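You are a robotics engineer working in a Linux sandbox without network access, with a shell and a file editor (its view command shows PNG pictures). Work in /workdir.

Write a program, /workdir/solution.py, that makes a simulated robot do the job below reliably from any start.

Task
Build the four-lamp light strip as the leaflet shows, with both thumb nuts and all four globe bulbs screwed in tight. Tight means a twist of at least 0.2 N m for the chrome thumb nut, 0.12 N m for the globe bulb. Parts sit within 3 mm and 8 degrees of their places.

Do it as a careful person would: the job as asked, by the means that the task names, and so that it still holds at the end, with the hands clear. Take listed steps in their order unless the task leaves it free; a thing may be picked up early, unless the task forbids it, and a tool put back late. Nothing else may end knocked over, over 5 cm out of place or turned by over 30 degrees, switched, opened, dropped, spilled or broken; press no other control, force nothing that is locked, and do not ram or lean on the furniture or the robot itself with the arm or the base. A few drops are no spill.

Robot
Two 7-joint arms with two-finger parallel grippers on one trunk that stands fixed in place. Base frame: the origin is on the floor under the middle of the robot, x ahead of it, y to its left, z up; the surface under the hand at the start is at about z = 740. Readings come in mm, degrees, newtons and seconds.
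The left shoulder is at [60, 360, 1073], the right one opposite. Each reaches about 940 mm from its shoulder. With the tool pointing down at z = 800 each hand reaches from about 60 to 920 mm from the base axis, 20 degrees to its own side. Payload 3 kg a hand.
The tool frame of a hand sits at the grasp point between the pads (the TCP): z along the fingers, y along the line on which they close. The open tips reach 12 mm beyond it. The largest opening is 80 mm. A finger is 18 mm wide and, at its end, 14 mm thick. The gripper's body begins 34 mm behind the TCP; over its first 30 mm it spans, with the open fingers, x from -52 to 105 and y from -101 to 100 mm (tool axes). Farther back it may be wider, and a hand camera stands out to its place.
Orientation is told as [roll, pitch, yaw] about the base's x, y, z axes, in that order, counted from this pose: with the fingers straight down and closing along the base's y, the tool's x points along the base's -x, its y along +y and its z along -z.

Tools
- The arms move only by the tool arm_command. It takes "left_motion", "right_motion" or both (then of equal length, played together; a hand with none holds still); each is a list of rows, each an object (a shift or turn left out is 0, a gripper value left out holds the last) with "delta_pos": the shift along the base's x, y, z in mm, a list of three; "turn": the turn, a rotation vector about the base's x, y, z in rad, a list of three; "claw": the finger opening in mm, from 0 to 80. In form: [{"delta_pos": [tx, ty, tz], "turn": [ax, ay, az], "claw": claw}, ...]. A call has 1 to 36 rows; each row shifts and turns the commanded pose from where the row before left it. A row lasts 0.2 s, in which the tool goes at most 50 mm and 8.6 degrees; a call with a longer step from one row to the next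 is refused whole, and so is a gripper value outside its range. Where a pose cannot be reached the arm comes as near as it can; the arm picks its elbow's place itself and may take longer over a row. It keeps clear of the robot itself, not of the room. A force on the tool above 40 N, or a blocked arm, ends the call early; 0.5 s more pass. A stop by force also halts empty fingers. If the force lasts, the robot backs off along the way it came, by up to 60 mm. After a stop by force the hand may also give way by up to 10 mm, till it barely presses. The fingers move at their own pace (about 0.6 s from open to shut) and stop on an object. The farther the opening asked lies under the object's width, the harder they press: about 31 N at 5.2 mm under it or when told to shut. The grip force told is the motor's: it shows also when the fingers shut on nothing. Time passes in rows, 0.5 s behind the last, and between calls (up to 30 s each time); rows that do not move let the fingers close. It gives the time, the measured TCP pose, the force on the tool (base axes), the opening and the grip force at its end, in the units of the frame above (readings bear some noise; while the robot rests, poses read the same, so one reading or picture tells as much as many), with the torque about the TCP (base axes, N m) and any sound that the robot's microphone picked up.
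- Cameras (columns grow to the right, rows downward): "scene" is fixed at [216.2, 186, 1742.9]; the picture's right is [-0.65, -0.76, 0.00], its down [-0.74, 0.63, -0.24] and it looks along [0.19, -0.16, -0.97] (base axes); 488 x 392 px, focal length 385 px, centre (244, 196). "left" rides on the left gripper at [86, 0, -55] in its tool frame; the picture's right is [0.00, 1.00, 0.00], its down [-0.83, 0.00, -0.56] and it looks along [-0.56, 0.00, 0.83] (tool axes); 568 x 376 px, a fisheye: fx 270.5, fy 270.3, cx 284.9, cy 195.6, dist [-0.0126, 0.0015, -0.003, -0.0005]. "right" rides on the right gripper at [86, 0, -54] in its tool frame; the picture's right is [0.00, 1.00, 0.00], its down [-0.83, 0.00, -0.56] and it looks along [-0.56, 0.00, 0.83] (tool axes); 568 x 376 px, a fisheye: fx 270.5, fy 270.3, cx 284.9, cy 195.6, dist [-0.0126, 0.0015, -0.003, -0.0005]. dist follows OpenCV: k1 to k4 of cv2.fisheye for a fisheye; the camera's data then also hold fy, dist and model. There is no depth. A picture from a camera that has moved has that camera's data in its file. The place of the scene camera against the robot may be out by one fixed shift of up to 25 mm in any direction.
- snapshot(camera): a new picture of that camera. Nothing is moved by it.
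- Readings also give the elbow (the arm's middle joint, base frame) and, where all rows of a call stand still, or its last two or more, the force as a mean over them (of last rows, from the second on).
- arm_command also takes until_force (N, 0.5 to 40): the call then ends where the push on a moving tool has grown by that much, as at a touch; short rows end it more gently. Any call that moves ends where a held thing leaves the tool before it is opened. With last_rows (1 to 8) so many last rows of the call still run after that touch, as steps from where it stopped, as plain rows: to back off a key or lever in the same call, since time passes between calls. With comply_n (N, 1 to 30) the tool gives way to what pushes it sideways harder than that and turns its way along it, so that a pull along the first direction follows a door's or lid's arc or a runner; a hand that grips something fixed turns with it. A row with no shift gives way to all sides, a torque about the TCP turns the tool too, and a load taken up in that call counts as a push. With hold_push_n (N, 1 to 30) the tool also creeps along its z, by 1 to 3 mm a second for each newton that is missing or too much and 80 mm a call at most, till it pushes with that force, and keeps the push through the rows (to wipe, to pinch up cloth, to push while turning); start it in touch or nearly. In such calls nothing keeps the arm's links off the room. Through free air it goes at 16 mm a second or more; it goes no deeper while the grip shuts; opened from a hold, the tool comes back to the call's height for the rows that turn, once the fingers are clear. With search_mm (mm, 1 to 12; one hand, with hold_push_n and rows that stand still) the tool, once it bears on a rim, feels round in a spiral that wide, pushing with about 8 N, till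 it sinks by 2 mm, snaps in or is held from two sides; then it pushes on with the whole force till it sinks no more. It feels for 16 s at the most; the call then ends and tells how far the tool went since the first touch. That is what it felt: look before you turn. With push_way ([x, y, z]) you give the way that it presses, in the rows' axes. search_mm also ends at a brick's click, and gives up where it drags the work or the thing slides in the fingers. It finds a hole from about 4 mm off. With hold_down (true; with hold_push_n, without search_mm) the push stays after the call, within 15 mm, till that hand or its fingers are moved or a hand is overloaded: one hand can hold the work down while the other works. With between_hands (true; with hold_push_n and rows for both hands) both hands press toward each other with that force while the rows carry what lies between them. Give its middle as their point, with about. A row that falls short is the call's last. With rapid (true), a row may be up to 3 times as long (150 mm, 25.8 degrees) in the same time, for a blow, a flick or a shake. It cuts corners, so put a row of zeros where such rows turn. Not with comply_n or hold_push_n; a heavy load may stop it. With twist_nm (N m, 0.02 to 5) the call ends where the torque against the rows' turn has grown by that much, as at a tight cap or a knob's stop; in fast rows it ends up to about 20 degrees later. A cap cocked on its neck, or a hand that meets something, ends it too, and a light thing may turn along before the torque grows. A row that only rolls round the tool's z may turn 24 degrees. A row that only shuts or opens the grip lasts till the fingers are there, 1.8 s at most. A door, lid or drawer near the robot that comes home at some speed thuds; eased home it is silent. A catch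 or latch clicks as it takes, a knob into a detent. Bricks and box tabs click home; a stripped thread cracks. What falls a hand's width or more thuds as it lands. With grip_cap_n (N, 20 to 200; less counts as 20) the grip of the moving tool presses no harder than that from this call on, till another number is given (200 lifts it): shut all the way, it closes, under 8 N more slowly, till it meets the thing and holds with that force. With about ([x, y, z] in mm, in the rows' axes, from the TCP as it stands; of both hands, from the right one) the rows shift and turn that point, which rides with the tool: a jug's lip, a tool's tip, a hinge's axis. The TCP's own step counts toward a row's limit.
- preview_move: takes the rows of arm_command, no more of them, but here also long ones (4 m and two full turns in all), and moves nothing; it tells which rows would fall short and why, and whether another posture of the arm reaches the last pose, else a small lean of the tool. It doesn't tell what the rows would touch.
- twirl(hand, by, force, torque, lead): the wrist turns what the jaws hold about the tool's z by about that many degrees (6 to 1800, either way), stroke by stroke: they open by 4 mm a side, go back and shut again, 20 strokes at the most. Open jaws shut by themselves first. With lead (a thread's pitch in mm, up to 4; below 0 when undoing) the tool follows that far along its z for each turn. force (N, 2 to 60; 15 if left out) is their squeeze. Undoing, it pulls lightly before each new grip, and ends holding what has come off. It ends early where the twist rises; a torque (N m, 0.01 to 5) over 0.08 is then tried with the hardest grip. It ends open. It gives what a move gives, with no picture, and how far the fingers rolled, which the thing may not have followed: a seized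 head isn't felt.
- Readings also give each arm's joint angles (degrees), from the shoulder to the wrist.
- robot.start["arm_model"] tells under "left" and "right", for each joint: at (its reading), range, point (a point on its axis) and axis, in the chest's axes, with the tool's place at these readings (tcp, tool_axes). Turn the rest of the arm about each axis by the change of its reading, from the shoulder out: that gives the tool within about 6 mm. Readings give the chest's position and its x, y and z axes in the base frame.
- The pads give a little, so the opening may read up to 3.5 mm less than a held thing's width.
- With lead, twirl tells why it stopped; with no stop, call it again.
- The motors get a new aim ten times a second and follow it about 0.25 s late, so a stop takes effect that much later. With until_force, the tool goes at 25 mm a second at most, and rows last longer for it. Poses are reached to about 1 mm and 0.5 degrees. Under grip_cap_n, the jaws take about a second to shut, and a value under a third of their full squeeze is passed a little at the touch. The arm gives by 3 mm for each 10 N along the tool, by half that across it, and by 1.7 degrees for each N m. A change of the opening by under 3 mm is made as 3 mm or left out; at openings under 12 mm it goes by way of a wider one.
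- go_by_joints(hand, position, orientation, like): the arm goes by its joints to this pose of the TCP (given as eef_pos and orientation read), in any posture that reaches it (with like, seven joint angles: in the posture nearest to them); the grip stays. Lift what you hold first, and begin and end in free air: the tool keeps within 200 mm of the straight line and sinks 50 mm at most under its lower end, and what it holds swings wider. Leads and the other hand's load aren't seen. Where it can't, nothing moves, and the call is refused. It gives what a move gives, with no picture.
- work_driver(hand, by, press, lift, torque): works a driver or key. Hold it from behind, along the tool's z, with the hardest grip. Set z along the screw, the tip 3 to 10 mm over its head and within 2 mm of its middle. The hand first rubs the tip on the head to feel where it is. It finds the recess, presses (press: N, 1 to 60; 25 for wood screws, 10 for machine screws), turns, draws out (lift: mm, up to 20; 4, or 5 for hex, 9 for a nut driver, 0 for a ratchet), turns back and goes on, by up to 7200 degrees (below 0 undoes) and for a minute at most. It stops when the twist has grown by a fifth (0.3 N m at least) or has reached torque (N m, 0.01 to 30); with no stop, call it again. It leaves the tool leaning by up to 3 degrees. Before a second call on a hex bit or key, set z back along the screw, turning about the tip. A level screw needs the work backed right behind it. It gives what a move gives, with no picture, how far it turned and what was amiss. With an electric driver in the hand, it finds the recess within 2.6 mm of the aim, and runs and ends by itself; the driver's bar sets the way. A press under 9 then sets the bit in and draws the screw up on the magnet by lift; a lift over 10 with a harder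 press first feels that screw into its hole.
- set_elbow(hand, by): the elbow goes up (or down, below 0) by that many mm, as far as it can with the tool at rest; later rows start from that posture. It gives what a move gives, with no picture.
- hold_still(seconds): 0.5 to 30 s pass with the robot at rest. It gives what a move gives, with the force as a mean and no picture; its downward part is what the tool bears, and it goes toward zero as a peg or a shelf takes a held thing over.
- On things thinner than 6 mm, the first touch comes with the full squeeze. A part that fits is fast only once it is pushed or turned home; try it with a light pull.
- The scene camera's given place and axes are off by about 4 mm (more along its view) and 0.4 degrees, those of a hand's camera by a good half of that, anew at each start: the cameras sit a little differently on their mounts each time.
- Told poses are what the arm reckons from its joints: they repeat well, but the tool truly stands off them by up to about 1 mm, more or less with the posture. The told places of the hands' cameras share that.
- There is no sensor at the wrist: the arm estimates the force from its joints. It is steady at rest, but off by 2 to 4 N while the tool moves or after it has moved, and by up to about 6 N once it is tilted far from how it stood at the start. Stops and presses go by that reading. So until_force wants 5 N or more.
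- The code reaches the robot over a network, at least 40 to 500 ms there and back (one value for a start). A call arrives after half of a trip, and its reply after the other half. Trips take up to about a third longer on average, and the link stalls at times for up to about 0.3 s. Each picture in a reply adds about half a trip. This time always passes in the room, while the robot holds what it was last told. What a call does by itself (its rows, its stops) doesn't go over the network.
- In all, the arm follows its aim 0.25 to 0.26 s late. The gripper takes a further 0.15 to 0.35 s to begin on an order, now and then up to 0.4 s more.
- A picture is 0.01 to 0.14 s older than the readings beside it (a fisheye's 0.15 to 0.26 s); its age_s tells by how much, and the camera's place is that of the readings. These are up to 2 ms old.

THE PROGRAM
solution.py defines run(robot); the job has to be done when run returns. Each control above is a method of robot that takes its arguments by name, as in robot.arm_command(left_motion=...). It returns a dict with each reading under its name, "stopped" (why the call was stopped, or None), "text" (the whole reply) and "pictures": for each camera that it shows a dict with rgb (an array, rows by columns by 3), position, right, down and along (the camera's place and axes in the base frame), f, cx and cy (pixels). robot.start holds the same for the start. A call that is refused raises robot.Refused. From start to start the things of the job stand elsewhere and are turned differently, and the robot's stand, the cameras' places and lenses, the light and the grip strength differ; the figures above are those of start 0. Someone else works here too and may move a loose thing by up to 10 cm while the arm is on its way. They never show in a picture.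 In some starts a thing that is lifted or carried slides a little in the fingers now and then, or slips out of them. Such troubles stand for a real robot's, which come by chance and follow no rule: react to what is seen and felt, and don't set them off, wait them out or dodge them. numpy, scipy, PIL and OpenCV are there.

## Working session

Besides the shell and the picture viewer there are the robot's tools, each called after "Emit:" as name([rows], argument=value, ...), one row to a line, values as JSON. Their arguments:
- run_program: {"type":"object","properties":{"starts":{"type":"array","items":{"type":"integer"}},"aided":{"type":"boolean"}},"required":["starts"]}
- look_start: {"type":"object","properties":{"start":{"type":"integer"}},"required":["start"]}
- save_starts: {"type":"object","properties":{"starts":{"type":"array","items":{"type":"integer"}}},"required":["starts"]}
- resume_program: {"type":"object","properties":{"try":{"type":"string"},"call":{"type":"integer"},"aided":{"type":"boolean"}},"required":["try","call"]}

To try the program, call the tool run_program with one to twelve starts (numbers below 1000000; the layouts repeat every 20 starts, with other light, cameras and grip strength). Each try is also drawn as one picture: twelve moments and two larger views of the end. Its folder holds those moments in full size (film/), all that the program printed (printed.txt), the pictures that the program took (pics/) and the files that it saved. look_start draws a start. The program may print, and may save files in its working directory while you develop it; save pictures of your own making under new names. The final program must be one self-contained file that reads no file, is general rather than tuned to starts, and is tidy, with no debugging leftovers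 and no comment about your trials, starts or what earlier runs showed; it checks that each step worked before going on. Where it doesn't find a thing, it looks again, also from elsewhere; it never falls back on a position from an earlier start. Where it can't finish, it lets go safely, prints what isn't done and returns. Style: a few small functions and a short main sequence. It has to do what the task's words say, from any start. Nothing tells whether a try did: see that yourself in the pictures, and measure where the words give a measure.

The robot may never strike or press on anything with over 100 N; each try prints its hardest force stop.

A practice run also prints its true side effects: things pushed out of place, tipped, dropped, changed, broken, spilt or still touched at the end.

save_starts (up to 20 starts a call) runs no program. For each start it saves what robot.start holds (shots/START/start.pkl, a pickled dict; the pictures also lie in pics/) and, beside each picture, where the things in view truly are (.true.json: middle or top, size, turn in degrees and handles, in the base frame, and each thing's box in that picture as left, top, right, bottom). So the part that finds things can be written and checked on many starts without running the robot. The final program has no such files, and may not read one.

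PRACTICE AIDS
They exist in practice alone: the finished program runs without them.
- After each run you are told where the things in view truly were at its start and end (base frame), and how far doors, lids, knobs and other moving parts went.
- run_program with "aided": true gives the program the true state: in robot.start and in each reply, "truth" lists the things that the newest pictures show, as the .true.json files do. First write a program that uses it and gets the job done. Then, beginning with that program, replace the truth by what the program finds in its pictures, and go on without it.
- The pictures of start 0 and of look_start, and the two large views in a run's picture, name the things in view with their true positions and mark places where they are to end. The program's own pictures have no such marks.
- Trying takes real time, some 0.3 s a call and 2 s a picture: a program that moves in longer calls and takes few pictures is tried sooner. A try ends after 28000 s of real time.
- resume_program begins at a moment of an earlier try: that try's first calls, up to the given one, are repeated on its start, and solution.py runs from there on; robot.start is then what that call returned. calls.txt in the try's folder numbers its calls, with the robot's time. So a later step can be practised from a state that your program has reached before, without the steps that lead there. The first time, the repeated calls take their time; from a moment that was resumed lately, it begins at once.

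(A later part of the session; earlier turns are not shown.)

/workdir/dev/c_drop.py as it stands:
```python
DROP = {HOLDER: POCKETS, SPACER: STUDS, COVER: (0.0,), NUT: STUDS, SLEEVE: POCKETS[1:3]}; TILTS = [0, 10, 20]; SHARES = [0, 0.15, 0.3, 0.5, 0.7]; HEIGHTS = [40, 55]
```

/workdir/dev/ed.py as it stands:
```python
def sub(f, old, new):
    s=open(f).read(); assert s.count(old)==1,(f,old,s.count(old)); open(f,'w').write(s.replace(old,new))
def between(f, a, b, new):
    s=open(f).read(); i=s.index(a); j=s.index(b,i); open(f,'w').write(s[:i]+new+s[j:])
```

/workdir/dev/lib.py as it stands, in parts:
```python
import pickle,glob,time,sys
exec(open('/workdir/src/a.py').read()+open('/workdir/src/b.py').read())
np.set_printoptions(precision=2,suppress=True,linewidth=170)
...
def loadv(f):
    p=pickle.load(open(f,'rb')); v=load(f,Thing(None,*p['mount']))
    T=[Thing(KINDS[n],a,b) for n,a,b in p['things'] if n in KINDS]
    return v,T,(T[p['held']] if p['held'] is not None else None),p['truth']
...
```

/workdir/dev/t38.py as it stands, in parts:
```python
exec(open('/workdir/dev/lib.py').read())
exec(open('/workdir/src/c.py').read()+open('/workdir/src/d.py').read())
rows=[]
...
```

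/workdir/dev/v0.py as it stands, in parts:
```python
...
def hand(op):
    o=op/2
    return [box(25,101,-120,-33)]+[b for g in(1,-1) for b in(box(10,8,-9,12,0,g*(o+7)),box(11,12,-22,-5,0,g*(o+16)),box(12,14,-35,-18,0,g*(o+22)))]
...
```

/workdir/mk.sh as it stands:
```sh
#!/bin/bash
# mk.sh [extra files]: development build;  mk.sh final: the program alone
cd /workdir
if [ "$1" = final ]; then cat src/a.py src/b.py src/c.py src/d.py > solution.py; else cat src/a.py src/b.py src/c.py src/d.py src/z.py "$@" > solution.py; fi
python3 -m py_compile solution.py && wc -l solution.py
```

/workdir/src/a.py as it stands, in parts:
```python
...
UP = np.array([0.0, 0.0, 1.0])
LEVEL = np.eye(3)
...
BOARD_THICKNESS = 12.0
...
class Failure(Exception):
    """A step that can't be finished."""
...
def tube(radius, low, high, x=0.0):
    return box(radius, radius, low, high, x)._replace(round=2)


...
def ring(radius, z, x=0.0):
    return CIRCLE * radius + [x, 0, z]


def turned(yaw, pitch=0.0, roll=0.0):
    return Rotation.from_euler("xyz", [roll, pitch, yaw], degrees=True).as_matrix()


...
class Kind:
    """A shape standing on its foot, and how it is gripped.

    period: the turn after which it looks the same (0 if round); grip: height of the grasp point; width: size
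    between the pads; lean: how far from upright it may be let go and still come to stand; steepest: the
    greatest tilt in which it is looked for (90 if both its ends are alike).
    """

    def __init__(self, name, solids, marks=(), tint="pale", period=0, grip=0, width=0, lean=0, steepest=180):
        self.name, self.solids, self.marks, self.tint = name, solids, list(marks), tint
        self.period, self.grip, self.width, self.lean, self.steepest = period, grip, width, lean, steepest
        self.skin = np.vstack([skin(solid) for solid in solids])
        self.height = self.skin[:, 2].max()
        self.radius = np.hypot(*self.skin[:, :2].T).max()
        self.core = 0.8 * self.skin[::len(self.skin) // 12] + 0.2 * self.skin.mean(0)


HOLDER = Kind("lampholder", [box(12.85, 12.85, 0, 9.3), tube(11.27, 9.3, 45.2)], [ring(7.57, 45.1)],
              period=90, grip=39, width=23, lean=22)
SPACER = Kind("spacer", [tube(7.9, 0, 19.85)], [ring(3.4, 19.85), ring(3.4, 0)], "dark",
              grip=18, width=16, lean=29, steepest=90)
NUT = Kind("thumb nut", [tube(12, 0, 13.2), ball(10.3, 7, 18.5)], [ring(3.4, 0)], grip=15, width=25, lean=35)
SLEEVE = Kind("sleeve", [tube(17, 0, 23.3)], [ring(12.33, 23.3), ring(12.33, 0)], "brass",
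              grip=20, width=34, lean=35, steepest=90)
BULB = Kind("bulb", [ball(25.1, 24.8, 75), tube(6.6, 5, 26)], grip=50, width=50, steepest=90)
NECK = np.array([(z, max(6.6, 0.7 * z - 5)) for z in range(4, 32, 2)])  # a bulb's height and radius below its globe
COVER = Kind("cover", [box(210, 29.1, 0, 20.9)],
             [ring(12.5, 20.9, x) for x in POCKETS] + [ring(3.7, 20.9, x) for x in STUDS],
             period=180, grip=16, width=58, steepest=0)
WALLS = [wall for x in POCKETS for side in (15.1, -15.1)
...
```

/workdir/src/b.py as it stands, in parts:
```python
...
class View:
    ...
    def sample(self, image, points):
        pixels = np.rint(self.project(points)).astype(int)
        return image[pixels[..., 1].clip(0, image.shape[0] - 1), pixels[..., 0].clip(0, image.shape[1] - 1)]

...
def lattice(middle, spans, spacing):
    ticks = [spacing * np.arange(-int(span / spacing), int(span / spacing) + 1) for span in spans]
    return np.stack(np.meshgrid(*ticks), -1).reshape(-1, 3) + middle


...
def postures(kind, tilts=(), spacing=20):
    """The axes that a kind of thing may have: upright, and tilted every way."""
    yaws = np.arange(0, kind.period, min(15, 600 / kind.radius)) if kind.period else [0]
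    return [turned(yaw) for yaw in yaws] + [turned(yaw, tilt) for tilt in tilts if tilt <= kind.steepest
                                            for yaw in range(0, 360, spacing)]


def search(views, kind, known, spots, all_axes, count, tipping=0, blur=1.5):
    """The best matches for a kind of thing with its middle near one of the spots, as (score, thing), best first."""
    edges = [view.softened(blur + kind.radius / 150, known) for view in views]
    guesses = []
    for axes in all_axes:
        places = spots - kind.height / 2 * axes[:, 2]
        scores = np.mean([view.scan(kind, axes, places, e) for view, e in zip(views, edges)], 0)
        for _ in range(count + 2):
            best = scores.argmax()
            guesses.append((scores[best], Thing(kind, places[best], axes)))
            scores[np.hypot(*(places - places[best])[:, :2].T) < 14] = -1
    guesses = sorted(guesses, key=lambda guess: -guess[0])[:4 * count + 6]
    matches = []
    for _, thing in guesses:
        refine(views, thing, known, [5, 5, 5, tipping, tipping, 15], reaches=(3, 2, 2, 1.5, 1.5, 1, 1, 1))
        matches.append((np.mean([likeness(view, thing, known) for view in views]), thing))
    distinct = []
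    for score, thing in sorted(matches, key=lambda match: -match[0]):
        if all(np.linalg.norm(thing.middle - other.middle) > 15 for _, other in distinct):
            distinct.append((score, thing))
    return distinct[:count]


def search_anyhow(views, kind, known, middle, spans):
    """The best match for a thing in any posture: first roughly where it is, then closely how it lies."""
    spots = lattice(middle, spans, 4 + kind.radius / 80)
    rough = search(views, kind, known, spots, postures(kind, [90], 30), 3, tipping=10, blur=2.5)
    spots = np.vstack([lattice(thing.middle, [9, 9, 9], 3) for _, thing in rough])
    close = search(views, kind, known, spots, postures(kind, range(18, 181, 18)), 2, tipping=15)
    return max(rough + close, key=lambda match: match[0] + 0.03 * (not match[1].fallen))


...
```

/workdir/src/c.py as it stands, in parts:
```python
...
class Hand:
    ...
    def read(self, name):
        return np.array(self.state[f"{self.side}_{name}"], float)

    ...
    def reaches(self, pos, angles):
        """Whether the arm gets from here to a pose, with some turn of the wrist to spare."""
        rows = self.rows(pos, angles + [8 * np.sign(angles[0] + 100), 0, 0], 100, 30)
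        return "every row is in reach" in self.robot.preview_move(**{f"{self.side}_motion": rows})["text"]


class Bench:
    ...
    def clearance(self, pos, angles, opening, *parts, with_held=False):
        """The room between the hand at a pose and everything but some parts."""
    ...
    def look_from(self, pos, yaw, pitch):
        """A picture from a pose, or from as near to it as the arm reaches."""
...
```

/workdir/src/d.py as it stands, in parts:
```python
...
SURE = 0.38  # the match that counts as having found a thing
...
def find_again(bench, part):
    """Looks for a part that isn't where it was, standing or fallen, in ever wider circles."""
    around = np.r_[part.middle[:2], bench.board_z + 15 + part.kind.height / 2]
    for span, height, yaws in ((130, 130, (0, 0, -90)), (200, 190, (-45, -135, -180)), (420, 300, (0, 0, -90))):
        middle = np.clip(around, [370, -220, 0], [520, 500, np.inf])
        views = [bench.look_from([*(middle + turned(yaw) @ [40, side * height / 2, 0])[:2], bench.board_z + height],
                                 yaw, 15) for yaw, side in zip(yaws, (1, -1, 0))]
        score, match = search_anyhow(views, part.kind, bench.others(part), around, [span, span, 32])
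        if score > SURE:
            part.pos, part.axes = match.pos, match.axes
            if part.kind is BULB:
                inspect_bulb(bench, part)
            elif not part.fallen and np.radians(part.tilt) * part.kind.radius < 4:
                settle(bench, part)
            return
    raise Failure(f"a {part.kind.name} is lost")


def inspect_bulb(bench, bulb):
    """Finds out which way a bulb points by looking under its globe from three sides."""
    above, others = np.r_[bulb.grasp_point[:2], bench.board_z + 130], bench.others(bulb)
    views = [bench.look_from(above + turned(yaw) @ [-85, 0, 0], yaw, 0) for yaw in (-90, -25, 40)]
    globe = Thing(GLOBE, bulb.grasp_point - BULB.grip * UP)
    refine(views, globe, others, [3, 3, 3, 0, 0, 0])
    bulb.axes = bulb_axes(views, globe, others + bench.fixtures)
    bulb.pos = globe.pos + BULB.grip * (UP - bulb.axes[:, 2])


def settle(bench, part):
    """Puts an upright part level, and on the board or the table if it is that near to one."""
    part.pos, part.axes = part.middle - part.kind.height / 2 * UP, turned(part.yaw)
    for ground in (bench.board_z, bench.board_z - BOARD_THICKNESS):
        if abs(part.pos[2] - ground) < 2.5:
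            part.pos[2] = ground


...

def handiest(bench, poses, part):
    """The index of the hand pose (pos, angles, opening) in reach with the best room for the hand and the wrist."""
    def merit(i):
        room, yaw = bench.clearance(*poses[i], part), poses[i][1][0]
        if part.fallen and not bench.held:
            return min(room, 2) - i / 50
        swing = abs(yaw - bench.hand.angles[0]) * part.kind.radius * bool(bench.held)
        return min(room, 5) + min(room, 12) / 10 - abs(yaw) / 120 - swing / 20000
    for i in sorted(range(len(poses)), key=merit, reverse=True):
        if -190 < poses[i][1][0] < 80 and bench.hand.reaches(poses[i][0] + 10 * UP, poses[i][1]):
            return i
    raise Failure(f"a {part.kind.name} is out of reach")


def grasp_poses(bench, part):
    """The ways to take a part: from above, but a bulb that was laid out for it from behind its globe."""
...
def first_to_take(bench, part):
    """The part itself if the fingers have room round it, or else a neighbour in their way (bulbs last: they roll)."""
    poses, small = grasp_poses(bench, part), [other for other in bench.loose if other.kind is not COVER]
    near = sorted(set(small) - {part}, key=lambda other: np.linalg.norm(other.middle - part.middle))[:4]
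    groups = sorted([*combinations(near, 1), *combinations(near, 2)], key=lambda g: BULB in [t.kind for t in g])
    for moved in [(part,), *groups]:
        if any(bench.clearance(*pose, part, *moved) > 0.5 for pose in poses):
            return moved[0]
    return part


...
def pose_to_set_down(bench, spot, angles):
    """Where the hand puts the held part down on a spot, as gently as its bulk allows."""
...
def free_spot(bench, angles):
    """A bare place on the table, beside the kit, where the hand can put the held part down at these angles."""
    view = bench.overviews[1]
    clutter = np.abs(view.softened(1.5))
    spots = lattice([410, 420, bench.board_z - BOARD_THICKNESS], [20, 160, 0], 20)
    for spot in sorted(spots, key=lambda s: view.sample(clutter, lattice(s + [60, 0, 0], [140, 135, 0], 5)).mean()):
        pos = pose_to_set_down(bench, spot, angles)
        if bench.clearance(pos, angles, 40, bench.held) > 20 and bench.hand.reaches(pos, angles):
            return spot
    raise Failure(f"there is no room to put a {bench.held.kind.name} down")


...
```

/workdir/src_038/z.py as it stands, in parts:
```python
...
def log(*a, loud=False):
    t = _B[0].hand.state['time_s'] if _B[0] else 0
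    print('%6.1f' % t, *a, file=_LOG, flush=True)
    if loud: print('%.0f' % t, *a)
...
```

View /workdir/runs/043_start6/film.png

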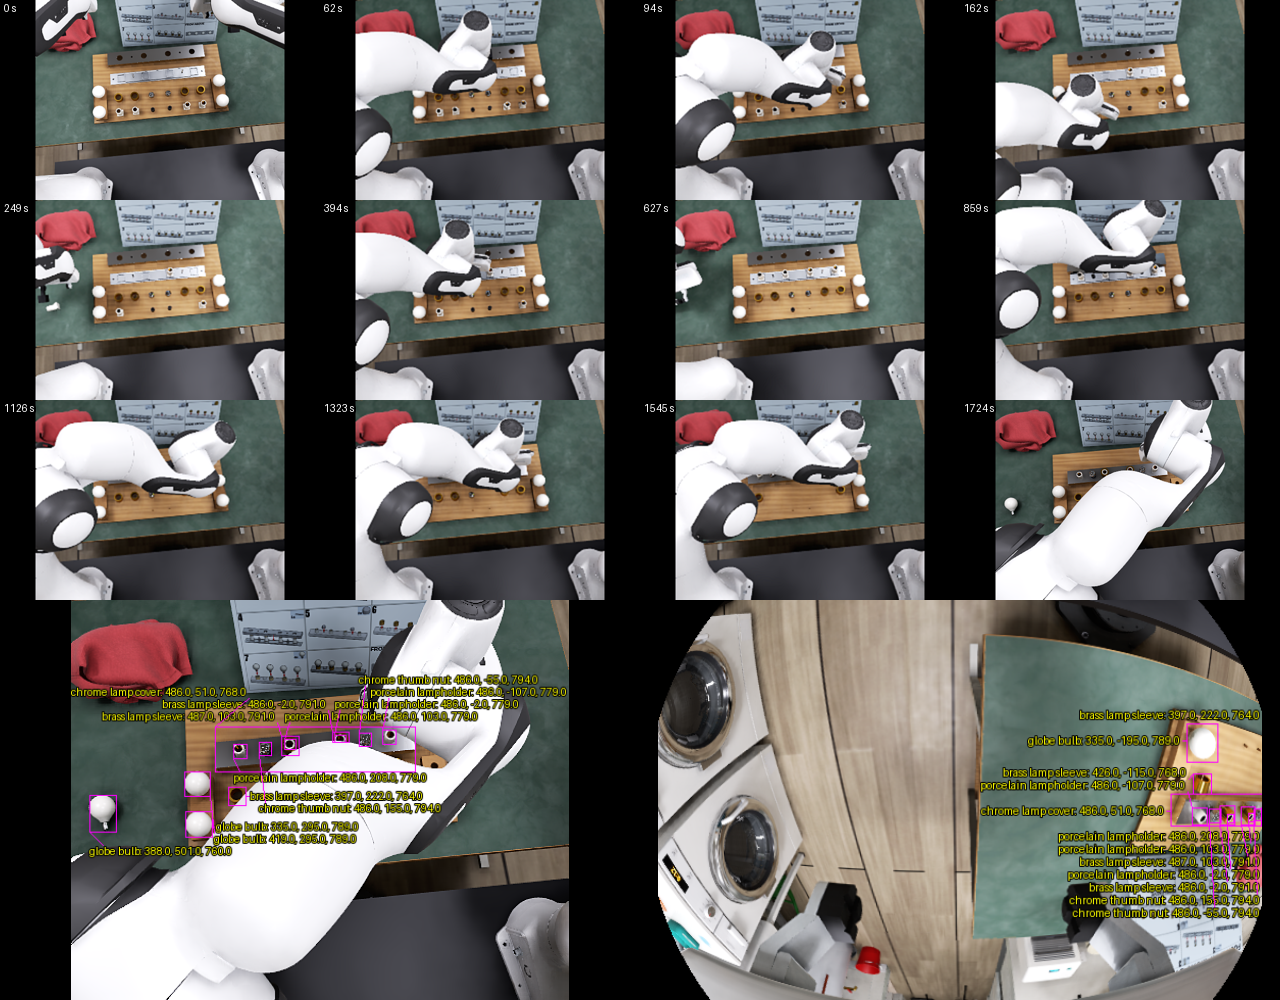

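```bash
cd /workdir; cat > dev/nutcases.py <<'E'
import re
def nutcases():
    S=[]
    for f in sorted(glob.glob('/workdir/runs/04[3-9]_*/log.txt')+glob.glob('/workdir/runs/039_*/log.txt')+glob.glob('/workdir/runs/042_*/log.txt')):
        looks=[]
        for l in open(f):
            m=re.match(r'\s*[\d.]+ look (\d+)',l)
            if m: looks.append(int(m[1]))
            m=re.search(r'FOUND AGAIN thumb nut.*TRUE (\[.*?\]) foot \S+ yaw (\S+) tilt (\d+)',l)
            if m: S.append((f[:-8],eval(m[1]),looks[-3:],int(m[3]),float(m[2])))
    return S
E
cat > dev/t39.py <<'E'
exec(open('/workdir/dev/lib.py').read()); exec(open('/workdir/dev/nutcases.py').read())
DOME=Kind("dome",[tube(11.7,13,13.2),NUT.solids[1]])
rows=[]
for run,c,ns,tilt,yaw in nutcases():
    L=[loadv(f'{run}/v{n:03d}.pkl') for n in ns]; V=[l[0] for l in L]; T=L[-1][1]
    nuts=[t for t in T if t.kind is NUT]; c=np.array(c)
    keep=[t for t in nuts if abs(t.pos[2]-752)<3 and min(np.linalg.norm(t.pos[:2]-p) for p in ([397,85],[397,15]))<2 and np.linalg.norm(t.pos[:2]-c[:2])>20 or t.pos[2]>770]
    others=[t for t in T if t.kind is not NUT]+keep
    spots=lattice(c,[9,9,9],3); out=[]; M=[]
    for kind,axes,tip in ((NUT,[LEVEL],3),(DOME,[LEVEL],3),(NUT,[turned(y,90) for y in range(0,360,20)],5),(NUT,[turned(0,180)],3)):
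        s,m=search(V,kind,others,spots,axes,1,tipping=tip)[0]; out.append(s); M.append(m)
    print(run[-11:],ns,'tilt %3d'%tilt,np.array(out),M[1].pos-c,flush=True)
E
python3 dev/t39.py
```

```text
/039_start1 [102, 103, 104] tilt 180 [0.48 0.5  0.29 0.58] [ 0.62 -0.19 -2.13]
/039_start1 [106, 107, 108] tilt 180 [0.12 0.22 0.3  0.55] [  3.58   5.62 -19.07]
/039_start1 [114, 115, 116] tilt  90 [0.33 0.3  0.61 0.28] [-0.05  1.87 -4.06]
/039_start1 [122, 123, 124] tilt   0 [0.61 0.55 0.37 0.4 ] [ 0.14 -0.82 -9.72]
/042_start7 [33, 34, 35] tilt   0 [0.59 0.51 0.37 0.4 ] [ 0.65 -0.64 -9.46]
/042_start8 [32, 33, 34] tilt  90 [0.43 0.5  0.47 0.38] [-1.13 -0.55 -9.23]
/042_start9 [26, 27, 28] tilt 180 [0.53 0.57 0.32 0.64] [-0.64 -0.85 -0.82]
/043_start5 [115, 116, 117] tilt  90 [0.3  0.27 0.4  0.25] [  3.56   2.58 -10.47]
/043_start5 [120, 121, 122] tilt  90 [0.29 0.33 0.56 0.34] [  0.92   2.52 -12.57]
/043_start5 [125, 126, 127] tilt 180 [0.39 0.35 0.25 0.47] [-1.02 -0.41 -1.51]
/043_start5 [130, 131, 132] tilt  90 [0.25 0.19 0.46 0.19] [-0.34 -1.89 -9.46]
/043_start5 [135, 136, 137] tilt   0 [0.54 0.53 0.44 0.38] [  1.31   0.02 -12.61]
/043_start5 [143, 144, 145] tilt   0 [0.51 0.42 0.33 0.42] [  0.12   0.06 -10.7 ]
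/043_start6 [100, 101, 102] tilt   0 [0.37 0.43 0.36 0.31] [ 0.28 -0.4  -8.56]
/043_start6 [105, 106, 107] tilt   0 [0.37 0.43 0.34 0.33] [ 0.39 -0.34 -9.58]
/043_start6 [110, 111, 112] tilt   0 [0.37 0.4  0.31 0.3 ] [ 0.22 -0.2  -9.17]
/043_start6 [119, 120, 121] tilt   0 [0.47 0.6  0.43 0.44] [ 0.44  0.55 -8.5 ]
/043_start6 [124, 125, 126] tilt   0 [0.5  0.53 0.41 0.4 ] [  0.5    0.69 -12.93]
/043_start6 [133, 134, 135] tilt   0 [0.44 0.48 0.45 0.34] [ 0.51  0.01 -9.42]
```

```bash
cd /workdir; python3 - <<'E'
exec(open('dev/ed.py').read())
A,B,D='src/a.py','src/b.py','src/d.py'
sub(A,'''still come to stand; steepest: the
    greatest tilt in which it is looked for (90 if both its ends are alike).''','''still come to stand; tilts: the
    tilts in which it is looked for once it has fallen (up to 90 if both its ends are alike).''')
sub(A,'lean=0, steepest=180):','lean=0, tilts=()):')
sub(A,'self.lean, self.steepest = period, grip, width, lean, steepest','self.lean, self.tilts = period, grip, width, lean, tilts')
sub(A,'period=90, grip=39, width=23, lean=22)','period=90, grip=39, width=23, lean=22, tilts=range(18, 181, 18))')
sub(A,'lean=29, steepest=90)','lean=29, tilts=range(18, 91, 18))')
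sub(A,'[ring(3.4, 0)], grip=15, width=25, lean=35)','[ring(3.4, 0)],\n           grip=15, width=25, lean=35, tilts=(90, 180))')
sub(A,'width=34, lean=35, steepest=90)','width=34, lean=35, tilts=range(18, 91, 18))')
sub(A,'width=50, steepest=90)','width=50, tilts=range(18, 91, 18))')
sub(A,'width=58, steepest=0)','width=58)')
sub(B,'''    return [turned(yaw) for yaw in yaws] + [turned(yaw, tilt) for tilt in tilts if tilt <= kind.steepest
                                            for yaw in range(0, 360, spacing)]''','''    return [turned(yaw) for yaw in yaws] + [turned(yaw, tilt) for tilt in tilts for yaw in range(0, 360, spacing)]''')
between(B,'''    spots = lattice(middle, spans, 4 + kind.radius / 80)
    rough''','''    return max(rough + close''','''    spots, lying = lattice(middle, spans, 4 + kind.radius / 80), {90} & set(kind.tilts)
    tipping = 2 if kind is NUT else 10  # chrome shows too little of its outline to tell a slight lean
    rough = search(views, kind, known, spots, postures(kind, lying, 30), 3, tipping, blur=2.5)
    spots = np.vstack([lattice(thing.middle, [9, 9, 9], 3) for _, thing in rough])
    close = search(views, kind, known, spots, postures(kind, kind.tilts), 2, 1.5 * tipping)
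''')
between(D,'''    around = np.r_[part.middle[:2], bench.board_z + 15''','''def inspect_bulb''','''    around, matches = np.r_[part.middle[:2], bench.board_z + 15 + part.kind.height / 2], []
    for span, height, yaws in ((130, 130, (0, 0, -90)), (200, 190, (-45, -135, -180)), (420, 300, (0, 0, -90))):
        middle = np.clip(around, [370, -220, 0], [520, 500, np.inf])
        views = [bench.look_from([*(middle + turned(yaw) @ [40, side * height / 2, 0])[:2], bench.board_z + height],
                                 yaw, 15) for yaw, side in zip(yaws, (1, -1, 0))]
        matches.append(search_anyhow(views, part.kind, bench.others(part), around, [span, span, 32]))
        score, match = max(matches, key=lambda match: match[0])
        if score > SURE - 0.02 * len(matches):
            part.pos, part.axes = match.pos, match.axes
            if part.kind is BULB:
                inspect_bulb(bench, part)
            elif not part.fallen and np.radians(part.tilt) * part.kind.radius < 4:
                settle(bench, part)
            return
    raise Failure(f"a {part.kind.name} is lost")


''')
sub(D,'score > SURE - 0.02 * len(matches)','score > SURE - 0.03 * (len(matches) - 1)')
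sub(D,'''        if -190 < poses[i][1][0] < 80 and bench.hand.reaches(poses[i][0] + 10 * UP, poses[i][1]):''','''        if wrist_allows(poses[i]) and bench.hand.reaches(poses[i][0] + 10 * UP, poses[i][1]):''')
sub(D,'''def handiest(''','''def wrist_allows(pose):
    return -190 < pose[1][0] < 80


def handiest(''')
between(D,'''    poses, small = grasp_poses''','''        if any(bench.clearance(*pose''','''    poses = list(filter(wrist_allows, grasp_poses(bench, part)))
    near = sorted((other for other in bench.loose if other is not part and other.kind is not COVER),
                  key=lambda other: np.linalg.norm(other.middle - part.middle))[:5]
    groups = [group for size in (1, 2, 3) for group in combinations(near, size)]
    for moved in [(part,), *sorted(groups, key=lambda group: sum(other.kind is BULB for other in group))]:
''')
between(D,'''    spots = lattice([410, 420''','''        pos = pose_to_set_down(bench, spot, angles)
        if bench.cl''','''    spots = lattice([430, 440, bench.board_z - BOARD_THICKNESS], [60, 180, 0], 20)

    def demerit(spot):
        remote = abs(spot[0] - 410) > 20 or spot[1] > 580
        return view.sample(clutter, lattice(spot + [60, 0, 0], [140, 135, 0], 5)).mean() + remote
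    for spot in sorted(spots, key=demerit):
''')
E
cat > dev/t40.py <<'E'
exec(open('/workdir/dev/lib.py').read()); exec(open('/workdir/dev/nutcases.py').read())
for run,c,ns,tilt,yaw in nutcases():
    L=[loadv(f'{run}/v{n:03d}.pkl') for n in ns]; V=[l[0] for l in L]; T=L[-1][1]
    nuts=[t for t in T if t.kind is NUT]; c=np.array(c)
    keep=[t for t in nuts if abs(t.pos[2]-752)<3 and min(np.linalg.norm(t.pos[:2]-p) for p in ([397,85],[397,15]))<2 and np.linalg.norm(t.pos[:2]-c[:2])>20 or t.pos[2]>770]
    others=[t for t in T if t.kind is not NUT]+keep
    s,m=search_anyhow(V,NUT,others,np.array([c[0]+3,c[1]-2,775.]),[100,100,32])
    print(run[-11:],ns,'tilt %3d'%tilt,'-> %.2f'%s,'tilt %.0f'%m.tilt,m.middle-c,m.axes[:,2],flush=True)
E
python3 dev/t40.py; awk 'length>120{print FILENAME": "FNR": "length}' src/[a-d].py
```

```text
/039_start1 [102, 103, 104] tilt 180 -> 0.61 tilt 179 [ 0.68 -0.3  -0.44] [-0.01 -0.01 -1.  ]
/039_start1 [106, 107, 108] tilt 180 -> 0.34 tilt 0 [45.05 78.83 -9.51] [-0.  0.  1.]
/039_start1 [114, 115, 116] tilt  90 -> 0.62 tilt 90 [ 1.61  1.49 -1.32] [-0.97 -0.26 -0.  ]
/039_start1 [122, 123, 124] tilt   0 -> 0.61 tilt 0 [-0.12 -1.1  -2.5 ] [0.01 0.   1.  ]
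/042_start7 [33, 34, 35] tilt   0 -> 0.60 tilt 0 [ 0.29 -0.73 -1.05] [-0.01 -0.    1.  ]
/042_start8 [32, 33, 34] tilt  90 -> 0.49 tilt 90 [-0.8   1.44 -2.76] [ 0.91  0.42 -0.  ]
/042_start9 [26, 27, 28] tilt 180 -> 0.66 tilt 179 [-0.51 -0.9   0.71] [ 0.01 -0.   -1.  ]
/043_start5 [115, 116, 117] tilt  90 -> 0.40 tilt 90 [1.33 1.33 2.33] [-0.73 -0.69 -0.  ]
/043_start5 [120, 121, 122] tilt  90 -> 0.57 tilt 91 [-0.49  0.58 -2.29] [ 0.18 -0.98 -0.02]
/043_start5 [125, 126, 127] tilt 180 -> 0.48 tilt 180 [-0.78 -0.28 -0.03] [ 0.01  0.   -1.  ]
/043_start5 [130, 131, 132] tilt  90 -> 0.42 tilt 90 [ 0.35  0.42 -4.48] [-0.94 -0.34 -0.  ]
/043_start5 [135, 136, 137] tilt   0 -> 0.54 tilt 1 [-0.5  -0.55 -0.28] [0.01 0.02 1.  ]
/043_start5 [143, 144, 145] tilt   0 -> 0.50 tilt 1 [-0.57 -0.33 -0.19] [0.01 0.01 1.  ]
/043_start6 [100, 101, 102] tilt   0 -> 0.38 tilt 0 [-32.02  97.67   1.22] [ 0.   -0.01  1.  ]
/043_start6 [105, 106, 107] tilt   0 -> 0.40 tilt 0 [-32.25  98.87  -0.17] [ 0. -0.  1.]
/043_start6 [110, 111, 112] tilt   0 -> 0.36 tilt 0 [-31.64  98.53   0.69] [ 0.01 -0.    1.  ]
/043_start6 [119, 120, 121] tilt   0 -> 0.47 tilt 90 [ 2.34  2.2  -0.15] [ 0.87  0.49 -0.  ]
/043_start6 [124, 125, 126] tilt   0 -> 0.49 tilt 1 [-0.84 -0.07 -1.4 ] [0.01 0.02 1.  ]
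/043_start6 [133, 134, 135] tilt   0 -> 0.44 tilt 1 [ 0.47 -0.35 -0.72] [0.   0.01 1.  ]
src/d.py: 390: 121
```

```bash
cd /workdir; python3 - <<'E'
exec(open('dev/ed.py').read())
A,B,D='src/a.py','src/b.py','src/d.py'
sub(B,'''    for score, thing in sorted(matches, key=lambda match: -match[0]):
        if all(np.linalg.norm(thing.middle - other.middle) > 15 for _, other in distinct):
''','''    for score, thing in sorted(matches, key=likelihood, reverse=True):
        rivals = [other for other in known if other.kind is kind] + [other for _, other in distinct]
        if all(np.linalg.norm(thing.middle - other.middle) > 15 for other in rivals):
''')
sub(B,'''def search(views''','''def likelihood(match):
    """Ranks a match (score, thing). In doubt, a thing stands."""
    return match[0] + 0.03 * (not match[1].fallen)


def search(views''')
sub(B,'max(rough + close, key=lambda match: match[0] + 0.03 * (not match[1].fallen))','max(rough + close, key=likelihood)')
sub(B,'''    spots, lying = lattice(middle, spans, 4 + kind.radius / 80), {90} & set(kind.tilts)''','''    spots, resting = lattice(middle, spans, 4 + kind.radius / 80), {90, 180} & set(kind.tilts)''')
sub(B,'postures(kind, lying, 30)','postures(kind, resting, 30)')
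sub(D,'max(matches, key=lambda match: match[0])','max(matches, key=likelihood)')
E
python3 dev/t40.py; sed -n 390p src/d.py
```

```text
/039_start1 [102, 103, 104] tilt 180 -> 0.63 tilt 180 [ 0.61 -0.41 -1.29] [-0.   -0.01 -1.  ]
/039_start1 [106, 107, 108] tilt 180 -> 0.20 tilt 90 [ -96.7  -101.68   19.67] [ 1.    0.02 -0.  ]
/039_start1 [114, 115, 116] tilt  90 -> 0.62 tilt 90 [ 1.61  1.49 -1.32] [-0.97 -0.26 -0.  ]
/039_start1 [122, 123, 124] tilt   0 -> 0.61 tilt 0 [-0.12 -1.1  -2.5 ] [0.01 0.   1.  ]
/042_start7 [33, 34, 35] tilt   0 -> 0.60 tilt 0 [ 0.29 -0.73 -1.05] [-0.01 -0.    1.  ]
/042_start8 [32, 33, 34] tilt  90 -> 0.49 tilt 90 [-0.8   1.44 -2.76] [ 0.91  0.42 -0.  ]
/042_start9 [26, 27, 28] tilt 180 -> 0.66 tilt 179 [-0.55 -0.82  0.95] [ 0.01 -0.   -1.  ]
/043_start5 [115, 116, 117] tilt  90 -> 0.40 tilt 90 [1.33 1.33 2.33] [-0.73 -0.69 -0.  ]
/043_start5 [120, 121, 122] tilt  90 -> 0.57 tilt 91 [-0.49  0.58 -2.29] [ 0.18 -0.98 -0.02]
/043_start5 [125, 126, 127] tilt 180 -> 0.50 tilt 180 [-0.77 -0.28 -0.12] [ 0.  0. -1.]
/043_start5 [130, 131, 132] tilt  90 -> 0.42 tilt 90 [ 0.35  0.42 -4.48] [-0.94 -0.34 -0.  ]
/043_start5 [135, 136, 137] tilt   0 -> 0.54 tilt 1 [-0.5  -0.55 -0.28] [0.01 0.02 1.  ]
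/043_start5 [143, 144, 145] tilt   0 -> 0.50 tilt 1 [-0.57 -0.33 -0.19] [0.01 0.01 1.  ]
/043_start6 [100, 101, 102] tilt   0 -> 0.38 tilt 90 [-1.12 -0.48 -1.67] [-0.96 -0.29  0.  ]
/043_start6 [105, 106, 107] tilt   0 -> 0.35 tilt 0 [ 0.52 -1.26 -3.82] [0. 0. 1.]
/043_start6 [110, 111, 112] tilt   0 -> 0.38 tilt 0 [ 0.32 -0.2  -1.31] [0. 0. 1.]
/043_start6 [119, 120, 121] tilt   0 -> 0.47 tilt 1 [ 0.28  1.02 -1.5 ] [-0.01 -0.    1.  ]
/043_start6 [124, 125, 126] tilt   0 -> 0.49 tilt 1 [-0.84 -0.07 -1.4 ] [0.01 0.02 1.  ]
/043_start6 [133, 134, 135] tilt   0 -> 0.44 tilt 1 [ 0.47 -0.36 -0.75] [0.   0.01 1.  ]
    if not bench.held or np.linalg.norm(hand.read("eef_pos") - part.grasp_point) > 3.5 or np.hypot(*hand.angles[1:]) > 3:
```

```bash
cd /workdir; python3 - <<'E'
exec(open('dev/ed.py').read())
sub('src/d.py','''    if not bench.held or np.linalg.norm(hand.read("eef_pos") - part.grasp_point) > 3.5 or np.hypot(*hand.angles[1:]) > 3:
''','''    in_line = np.linalg.norm(hand.read("eef_pos") - part.grasp_point) < 3.5 and np.hypot(*hand.angles[1:]) < 3
    if not (bench.held and in_line):
''')
E
./mk.sh dev/c_drop.py dev/e_drop.py
```

```text
1233 solution.py
```

Emit:
run_program(starts=[1,6], aided=true)

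```text
start 1: the program ran to its end; ended at 1845 s after 878 calls; force stops 0; side effects: none; picture: runs/044_start1/film.png
truly, at the start (base frame, mm): porcelain lampholder middle [333.0, 220.0, 775.0], turned -90.0 degrees; brass lamp sleeve middle [397.0, 222.0, 764.0], turned -90.0 degrees; porcelain lampholder middle [333.0, 155.0, 775.0], turned -90.0 degrees; brass lamp sleeve middle [397.0, 155.0, 764.0], turned -90.0 degrees; porcelain lampholder middle [333.0, -55.0, 775.0], turned -90.0 degrees; brass lamp sleeve middle [397.0, -55.0, 764.0], turned -90.0 degrees; porcelain lampholder middle [333.0, -120.0, 775.0], turned -90.0 degrees; brass lamp sleeve middle [397.0, -122.0, 764.0], turned -90.0 degrees; black spacer middle [333.0, 85.0, 762.0], turned -90.0 degrees; black spacer middle [333.0, 15.0, 762.0], turned -90.0 degrees; chrome lamp cover middle [573.0, 50.0, 762.0], turned -90.0 degrees; chrome thumb nut middle [397.0, 85.0, 761.0], turned -90.0 degrees; chrome thumb nut middle [397.0, 15.0, 761.0], turned -90.0 degrees; globe bulb middle [335.0, 295.0, 789.0], turned -90.0 degrees; globe bulb middle [419.0, 295.0, 789.0], turned -90.0 degrees; globe bulb middle [335.0, -195.0, 789.0], turned -90.0 degrees
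truly, at the end (base frame, mm): porcelain lampholder middle [484.0, 208.0, 779.0], turned -90.0 degrees; brass lamp sleeve middle [484.0, 103.0, 791.0], turned 137.0 degrees; porcelain lampholder middle [485.0, 103.0, 779.0], turned -90.0 degrees; brass lamp sleeve middle [483.0, -108.0, 791.0], turned 6.0 degrees; porcelain lampholder middle [485.0, -3.0, 779.0], turned -90.0 degrees; brass lamp sleeve middle [483.0, -3.0, 791.0], turned -106.0 degrees; porcelain lampholder middle [484.0, -107.0, 779.0], turned -90.0 degrees; brass lamp sleeve middle [485.0, 208.0, 791.0], turned 49.0 degrees; chrome lamp cover middle [484.0, 50.0, 768.0], turned -90.0 degrees; chrome thumb nut middle [485.0, 155.0, 794.0], turned -89.0 degrees; chrome thumb nut middle [485.0, -55.0, 794.0], turned -44.0 degrees; globe bulb middle [419.0, 295.0, 789.0], turned -90.0 degrees; globe bulb middle [335.0, -195.0, 789.0], turned -90.0 degrees; lamp parts board middle [455.0, 50.0, 755.0], turned -90.0 degrees; light strip leaflet middle [760.0, -64.0, 873.0], turned -90.0 degrees; red pajama shorts middle [739.0, 460.0, 773.0], its own corners (two of the hem, then the upper outer ends) [[693.0, 471.0, 741.0], [702.0, 341.0, 741.0], [807.0, 342.0, 746.0], [832.0, 490.0, 742.0]], the middle of its top edge [759.0, 385.0, 741.0], 18% lying open
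leeve [397.94 154.07 750.84] yaw -0.16 tilt 0.0
468 FOUND AGAIN sleeve [389.38 499.26 738.84] yaw 1.18 tilt 0.0 TRUE [388.0, 499.0, 752.0] foot 740.0 yaw -34.0 tilt 0
468 SET ASIDE
530 FOUND AGAIN lampholder [421.3  423.18 738.84] yaw 14.41 tilt 0.0 TRUE [420.0, 423.0, 763.0] foot 740.0 yaw -75.0 tilt 0
530 SET ASIDE
636 FOUND AGAIN spacer [363.03 -23.7  757.94] yaw -165.88 tilt 89.6 mid [353.81 -27.36 758.01] TRUE [353.0, -27.0, 759.0] foot 749.0 yaw -68.0 tilt 90
696 FOUND AGAIN spacer [441.15 523.58 738.84] yaw 20.13 tilt 0.0 
696 SET ASIDE
785 FOUND AGAIN spacer [392.76 122.03 757.12] yaw -177.22 tilt 88.5 mid [382.84 122.19 757.38] TRUE [382.0, 123.0, 759.0] foot 749.0 yaw -91.0 tilt 90
840 FOUND AGAIN spacer [422.01 424.13 738.84] yaw 0.08 tilt 0.0 TRUE [421.0, 424.0, 750.0] foot 740.0 yaw -52.0 tilt 0
840 SET ASIDE
919 FOUND AGAIN cover [573.98  49.47 750.84] yaw 89.92 tilt 0.0 TRUE [573.0, 50.0, 762.0] foot 752.0 yaw -90.0 tilt 0
1023 FOUND AGAIN thumb nut [393.6    9.21 750.84] yaw -0.73 tilt 0.0 TRUE [393.0, 10.0, 761.0] foot 752.0 yaw -90.0 tilt 0
1098 FOUND AGAIN thumb nut [393.37  84.55 750.84] yaw -1.35 tilt 0.0 TRUE [393.0, 85.0, 761.0] foot 752.0 yaw -91.0 tilt 0
1214 FOUND AGAIN sleeve [349.11 231.12 765.7 ] yaw 29.71 tilt 89.9 mid [350.23 242.71 765.73] TRUE [349.0, 243.0, 768.0] foot 745.0 yaw -5.0 tilt 90
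1227 IN THE WAY bulb [335.44 294.95 750.84] yaw 0.38 tilt 0.0
1296 FOUND AGAIN bulb [391.31 498.66 758.58] yaw 2.50 tilt 84.0 mid [428.47 500.28 762.49] TRUE [427.0, 500.0, 764.0] foot 730.0 yaw -87.0 tilt 85
1296 SET ASIDE
1358 FOUND AGAIN sleeve [504.61 424.41 738.84] yaw 20.07 tilt 0.0 TRUE [504.0, 424.0, 752.0] foot 740.0 yaw 173.0 tilt 0
1358 SET ASIDE
1449 FOUND AGAIN sleeve [ 448.73 -102.51  766.09] yaw 162.32 tilt 89.3 mid [ 437.54 -105.74  766.24] TRUE [437.0, -105.0, 768.0] foot 745.0 yaw -74.0 tilt 90
1463 IN THE WAY bulb [ 419.69 -195.65  750.84] yaw 0.97 tilt 0.0
1539 FOUND AGAIN bulb [452.68 498.59 745.52] yaw 0.00 tilt 68.0 mid [487.36 498.59 759.53] TRUE [418.0, 502.0, 764.0] foot 731.0 yaw -90.0 tilt 85
1539 SET ASIDE
1599 FOUND AGAIN sleeve [495.12 342.8  745.05] yaw 38.19 tilt 24.6 mid [496.15 347.54 755.64] TRUE [495.0, 348.0, 757.0] foot 737.0 yaw -32.0 tilt 154
1599 SET ASIDE
1662 FOUND AGAIN sleeve [365.22 501.04 738.84] yaw -0.01 tilt 0.0 
1662 SET ASIDE
1738 FOUND AGAIN sleeve [375.54 620.74 738.84] yaw 79.94 tilt 0.0 
1796 FOUND AGAIN bulb [375.81 503.1  743.52] yaw -2.50 tilt 66.0 mid [409.94 501.61 758.73]

start 6: the program ran to its end; ended at 1410 s after 663 calls; force stops 0; side effects: none; picture: runs/044_start6/film.png
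truly, at the start (base frame, mm): porcelain lampholder middle [333.0, 220.0, 775.0], turned -90.0 degrees; brass lamp sleeve middle [397.0, 222.0, 764.0], turned -90.0 degrees; porcelain lampholder middle [333.0, 155.0, 775.0], turned -90.0 degrees; brass lamp sleeve middle [397.0, 155.0, 764.0], turned -90.0 degrees; porcelain lampholder middle [333.0, -55.0, 775.0], turned -90.0 degrees; brass lamp sleeve middle [397.0, -55.0, 764.0], turned -90.0 degrees; porcelain lampholder middle [333.0, -120.0, 775.0], turned -90.0 degrees; brass lamp sleeve middle [397.0, -122.0, 764.0], turned -90.0 degrees; black spacer middle [333.0, 85.0, 762.0], turned -90.0 degrees; black spacer middle [333.0, 15.0, 762.0], turned -90.0 degrees; chrome lamp cover middle [573.0, 50.0, 762.0], turned -90.0 degrees; chrome thumb nut middle [397.0, 85.0, 761.0], turned -90.0 degrees; chrome thumb nut middle [397.0, 15.0, 761.0], turned -90.0 degrees; globe bulb middle [335.0, 295.0, 789.0], turned -90.0 degrees; globe bulb middle [419.0, 295.0, 789.0], turned -90.0 degrees; globe bulb middle [335.0, -195.0, 789.0], turned -90.0 degrees
truly, at the end (base frame, mm): porcelain lampholder middle [486.0, 207.0, 779.0], turned 180.0 degrees; brass lamp sleeve middle [397.0, 222.0, 764.0], turned -90.0 degrees; porcelain lampholder middle [486.0, 102.0, 779.0], turned -90.0 degrees; brass lamp sleeve middle [397.0, 155.0, 764.0], turned -90.0 degrees; porcelain lampholder middle [486.0, -3.0, 779.0], turned -90.0 degrees; brass lamp sleeve middle [395.0, -56.0, 764.0], turned -88.0 degrees; porcelain lampholder middle [486.0, -108.0, 779.0], turned -90.0 degrees; brass lamp sleeve middle [397.0, -122.0, 764.0], turned -90.0 degrees; chrome lamp cover middle [486.0, 50.0, 768.0], turned -90.0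 degrees; chrome thumb nut middle [397.0, 85.0, 761.0], turned -90.0 degrees; chrome thumb nut middle [418.0, -35.0, 764.0], turned -51.0 degrees; globe bulb middle [335.0, 295.0, 789.0], turned -90.0 degrees; globe bulb middle [419.0, 295.0, 789.0], turned -90.0 degrees; globe bulb middle [335.0, -195.0, 789.0], turned -90.0 degrees; globe bulb middle [419.0, -195.0, 789.0], turned -90.0 degrees; light strip leaflet middle [730.0, -20.0, 873.0], turned -92.0 degrees
104 FOUND AGAIN lampholder [439.57 -17.43 751.46] yaw 0.20 tilt 0.0 TRUE [440.0, -18.0, 775.0] foot 752.0 yaw -90.0 tilt 0
187 FOUND AGAIN lampholder [364.19 140.61 762.68] yaw -140.39 tilt 87.4 mid [343.85 130.82 763.69] TRUE [345.0, 131.0, 764.0] foot 751.0 yaw -64.0 tilt 92
262 FOUND AGAIN lampholder [394.14 477.74 752.79] yaw -69.38 tilt 92.6 mid [390.26 499.98 751.77] TRUE [390.0, 500.0, 752.0] foot 739.0 yaw -170.0 tilt 92
262 SET ASIDE
330 FOUND AGAIN lampholder [399.84 502.18 739.46] yaw 14.72 tilt 0.0 TRUE [400.0, 502.0, 763.0] foot 740.0 yaw -75.0 tilt 0
330 SET ASIDE
432 FOUND AGAIN lampholder [ 356.24 -116.84  751.46] yaw 90.41 tilt 0.0 TRUE [356.0, -117.0, 775.0] foot 752.0 yaw -90.0 tilt 0
514 FOUND AGAIN lampholder [332.31 220.48 751.46] yaw 89.71 tilt 0.0 TRUE [332.0, 220.0, 775.0] foot 752.0 yaw -90.0 tilt 0
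597 FOUND AGAIN spacer [326.67  19.3  757.74] yaw -177.83 tilt 87.1 mid [316.76  19.05 758.25] TRUE [317.0, 19.0, 759.0] foot 749.0 yaw -88.0 tilt 90
651 FOUND AGAIN spacer [401.62 502.58 739.46] yaw -0.94 tilt 0.0 TRUE [402.0, 502.0, 750.0] foot 740.0 yaw -47.0 tilt 0
651 SET ASIDE
726 FOUND AGAIN spacer [330.08  87.97 757.91] yaw 178.69 tilt 88.8 mid [320.17  88.51 758.12] TRUE [320.0, 88.0, 759.0] foot 749.0 yaw -93.0 tilt 90
751 FOUND AGAIN spacer [369.57 130.83 758.06] yaw -46.58 tilt 90.2 mid [359.73 132.1  758.03] TRUE [360.0, 132.0, 759.0] foot 749.0 yaw 83.0 tilt 90
802 FOUND AGAIN spacer [401.4  501.44 739.46] yaw -0.69 tilt 0.0 TRUE [401.0, 501.0, 750.0] foot 740.0 yaw 172.0 tilt 0
802 SET ASIDE
879 FOUND AGAIN cover [526.94  49.75 756.9 ] yaw 90.28 tilt 11.4 mid [529.02  49.76 767.15] TRUE [529.0, 50.0, 769.0] foot 752.0 yaw -90.0 tilt 13
1170 FOUND AGAIN cover [528.8   49.46 756.76] yaw 89.79 tilt 10.9 mid [530.78  49.44 767.02] TRUE [531.0, 49.0, 768.0] foot 752.0 yaw -90.0 tilt 12
1170 SET ASIDE
1373 FOUND AGAIN thumb nut [ 656.08 -205.82  777.43] yaw 110.58 tilt 89.9 mid [ 647.7  -202.18  777.44] TRUE [418.0, -35.0, 764.0] foot 747.0 yaw -51.0 tilt 90
1407   reply [ 617.8 -180.  1050.8] 39.4 left hand out of reach, approached as far as the arm can: row 9 (row 9: the arm is stretched; short by 7.0 mm and 2.0 degrees)
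1407 FAILED the arm was stopped on its way
1408   reply [ 616.4 -178.9 1056.4] 39.4 left hand out of reach, approached as far as the arm can: row 1 (row 1: the arm is stretched; short by 6.0 mm and 0.0 degrees)
```

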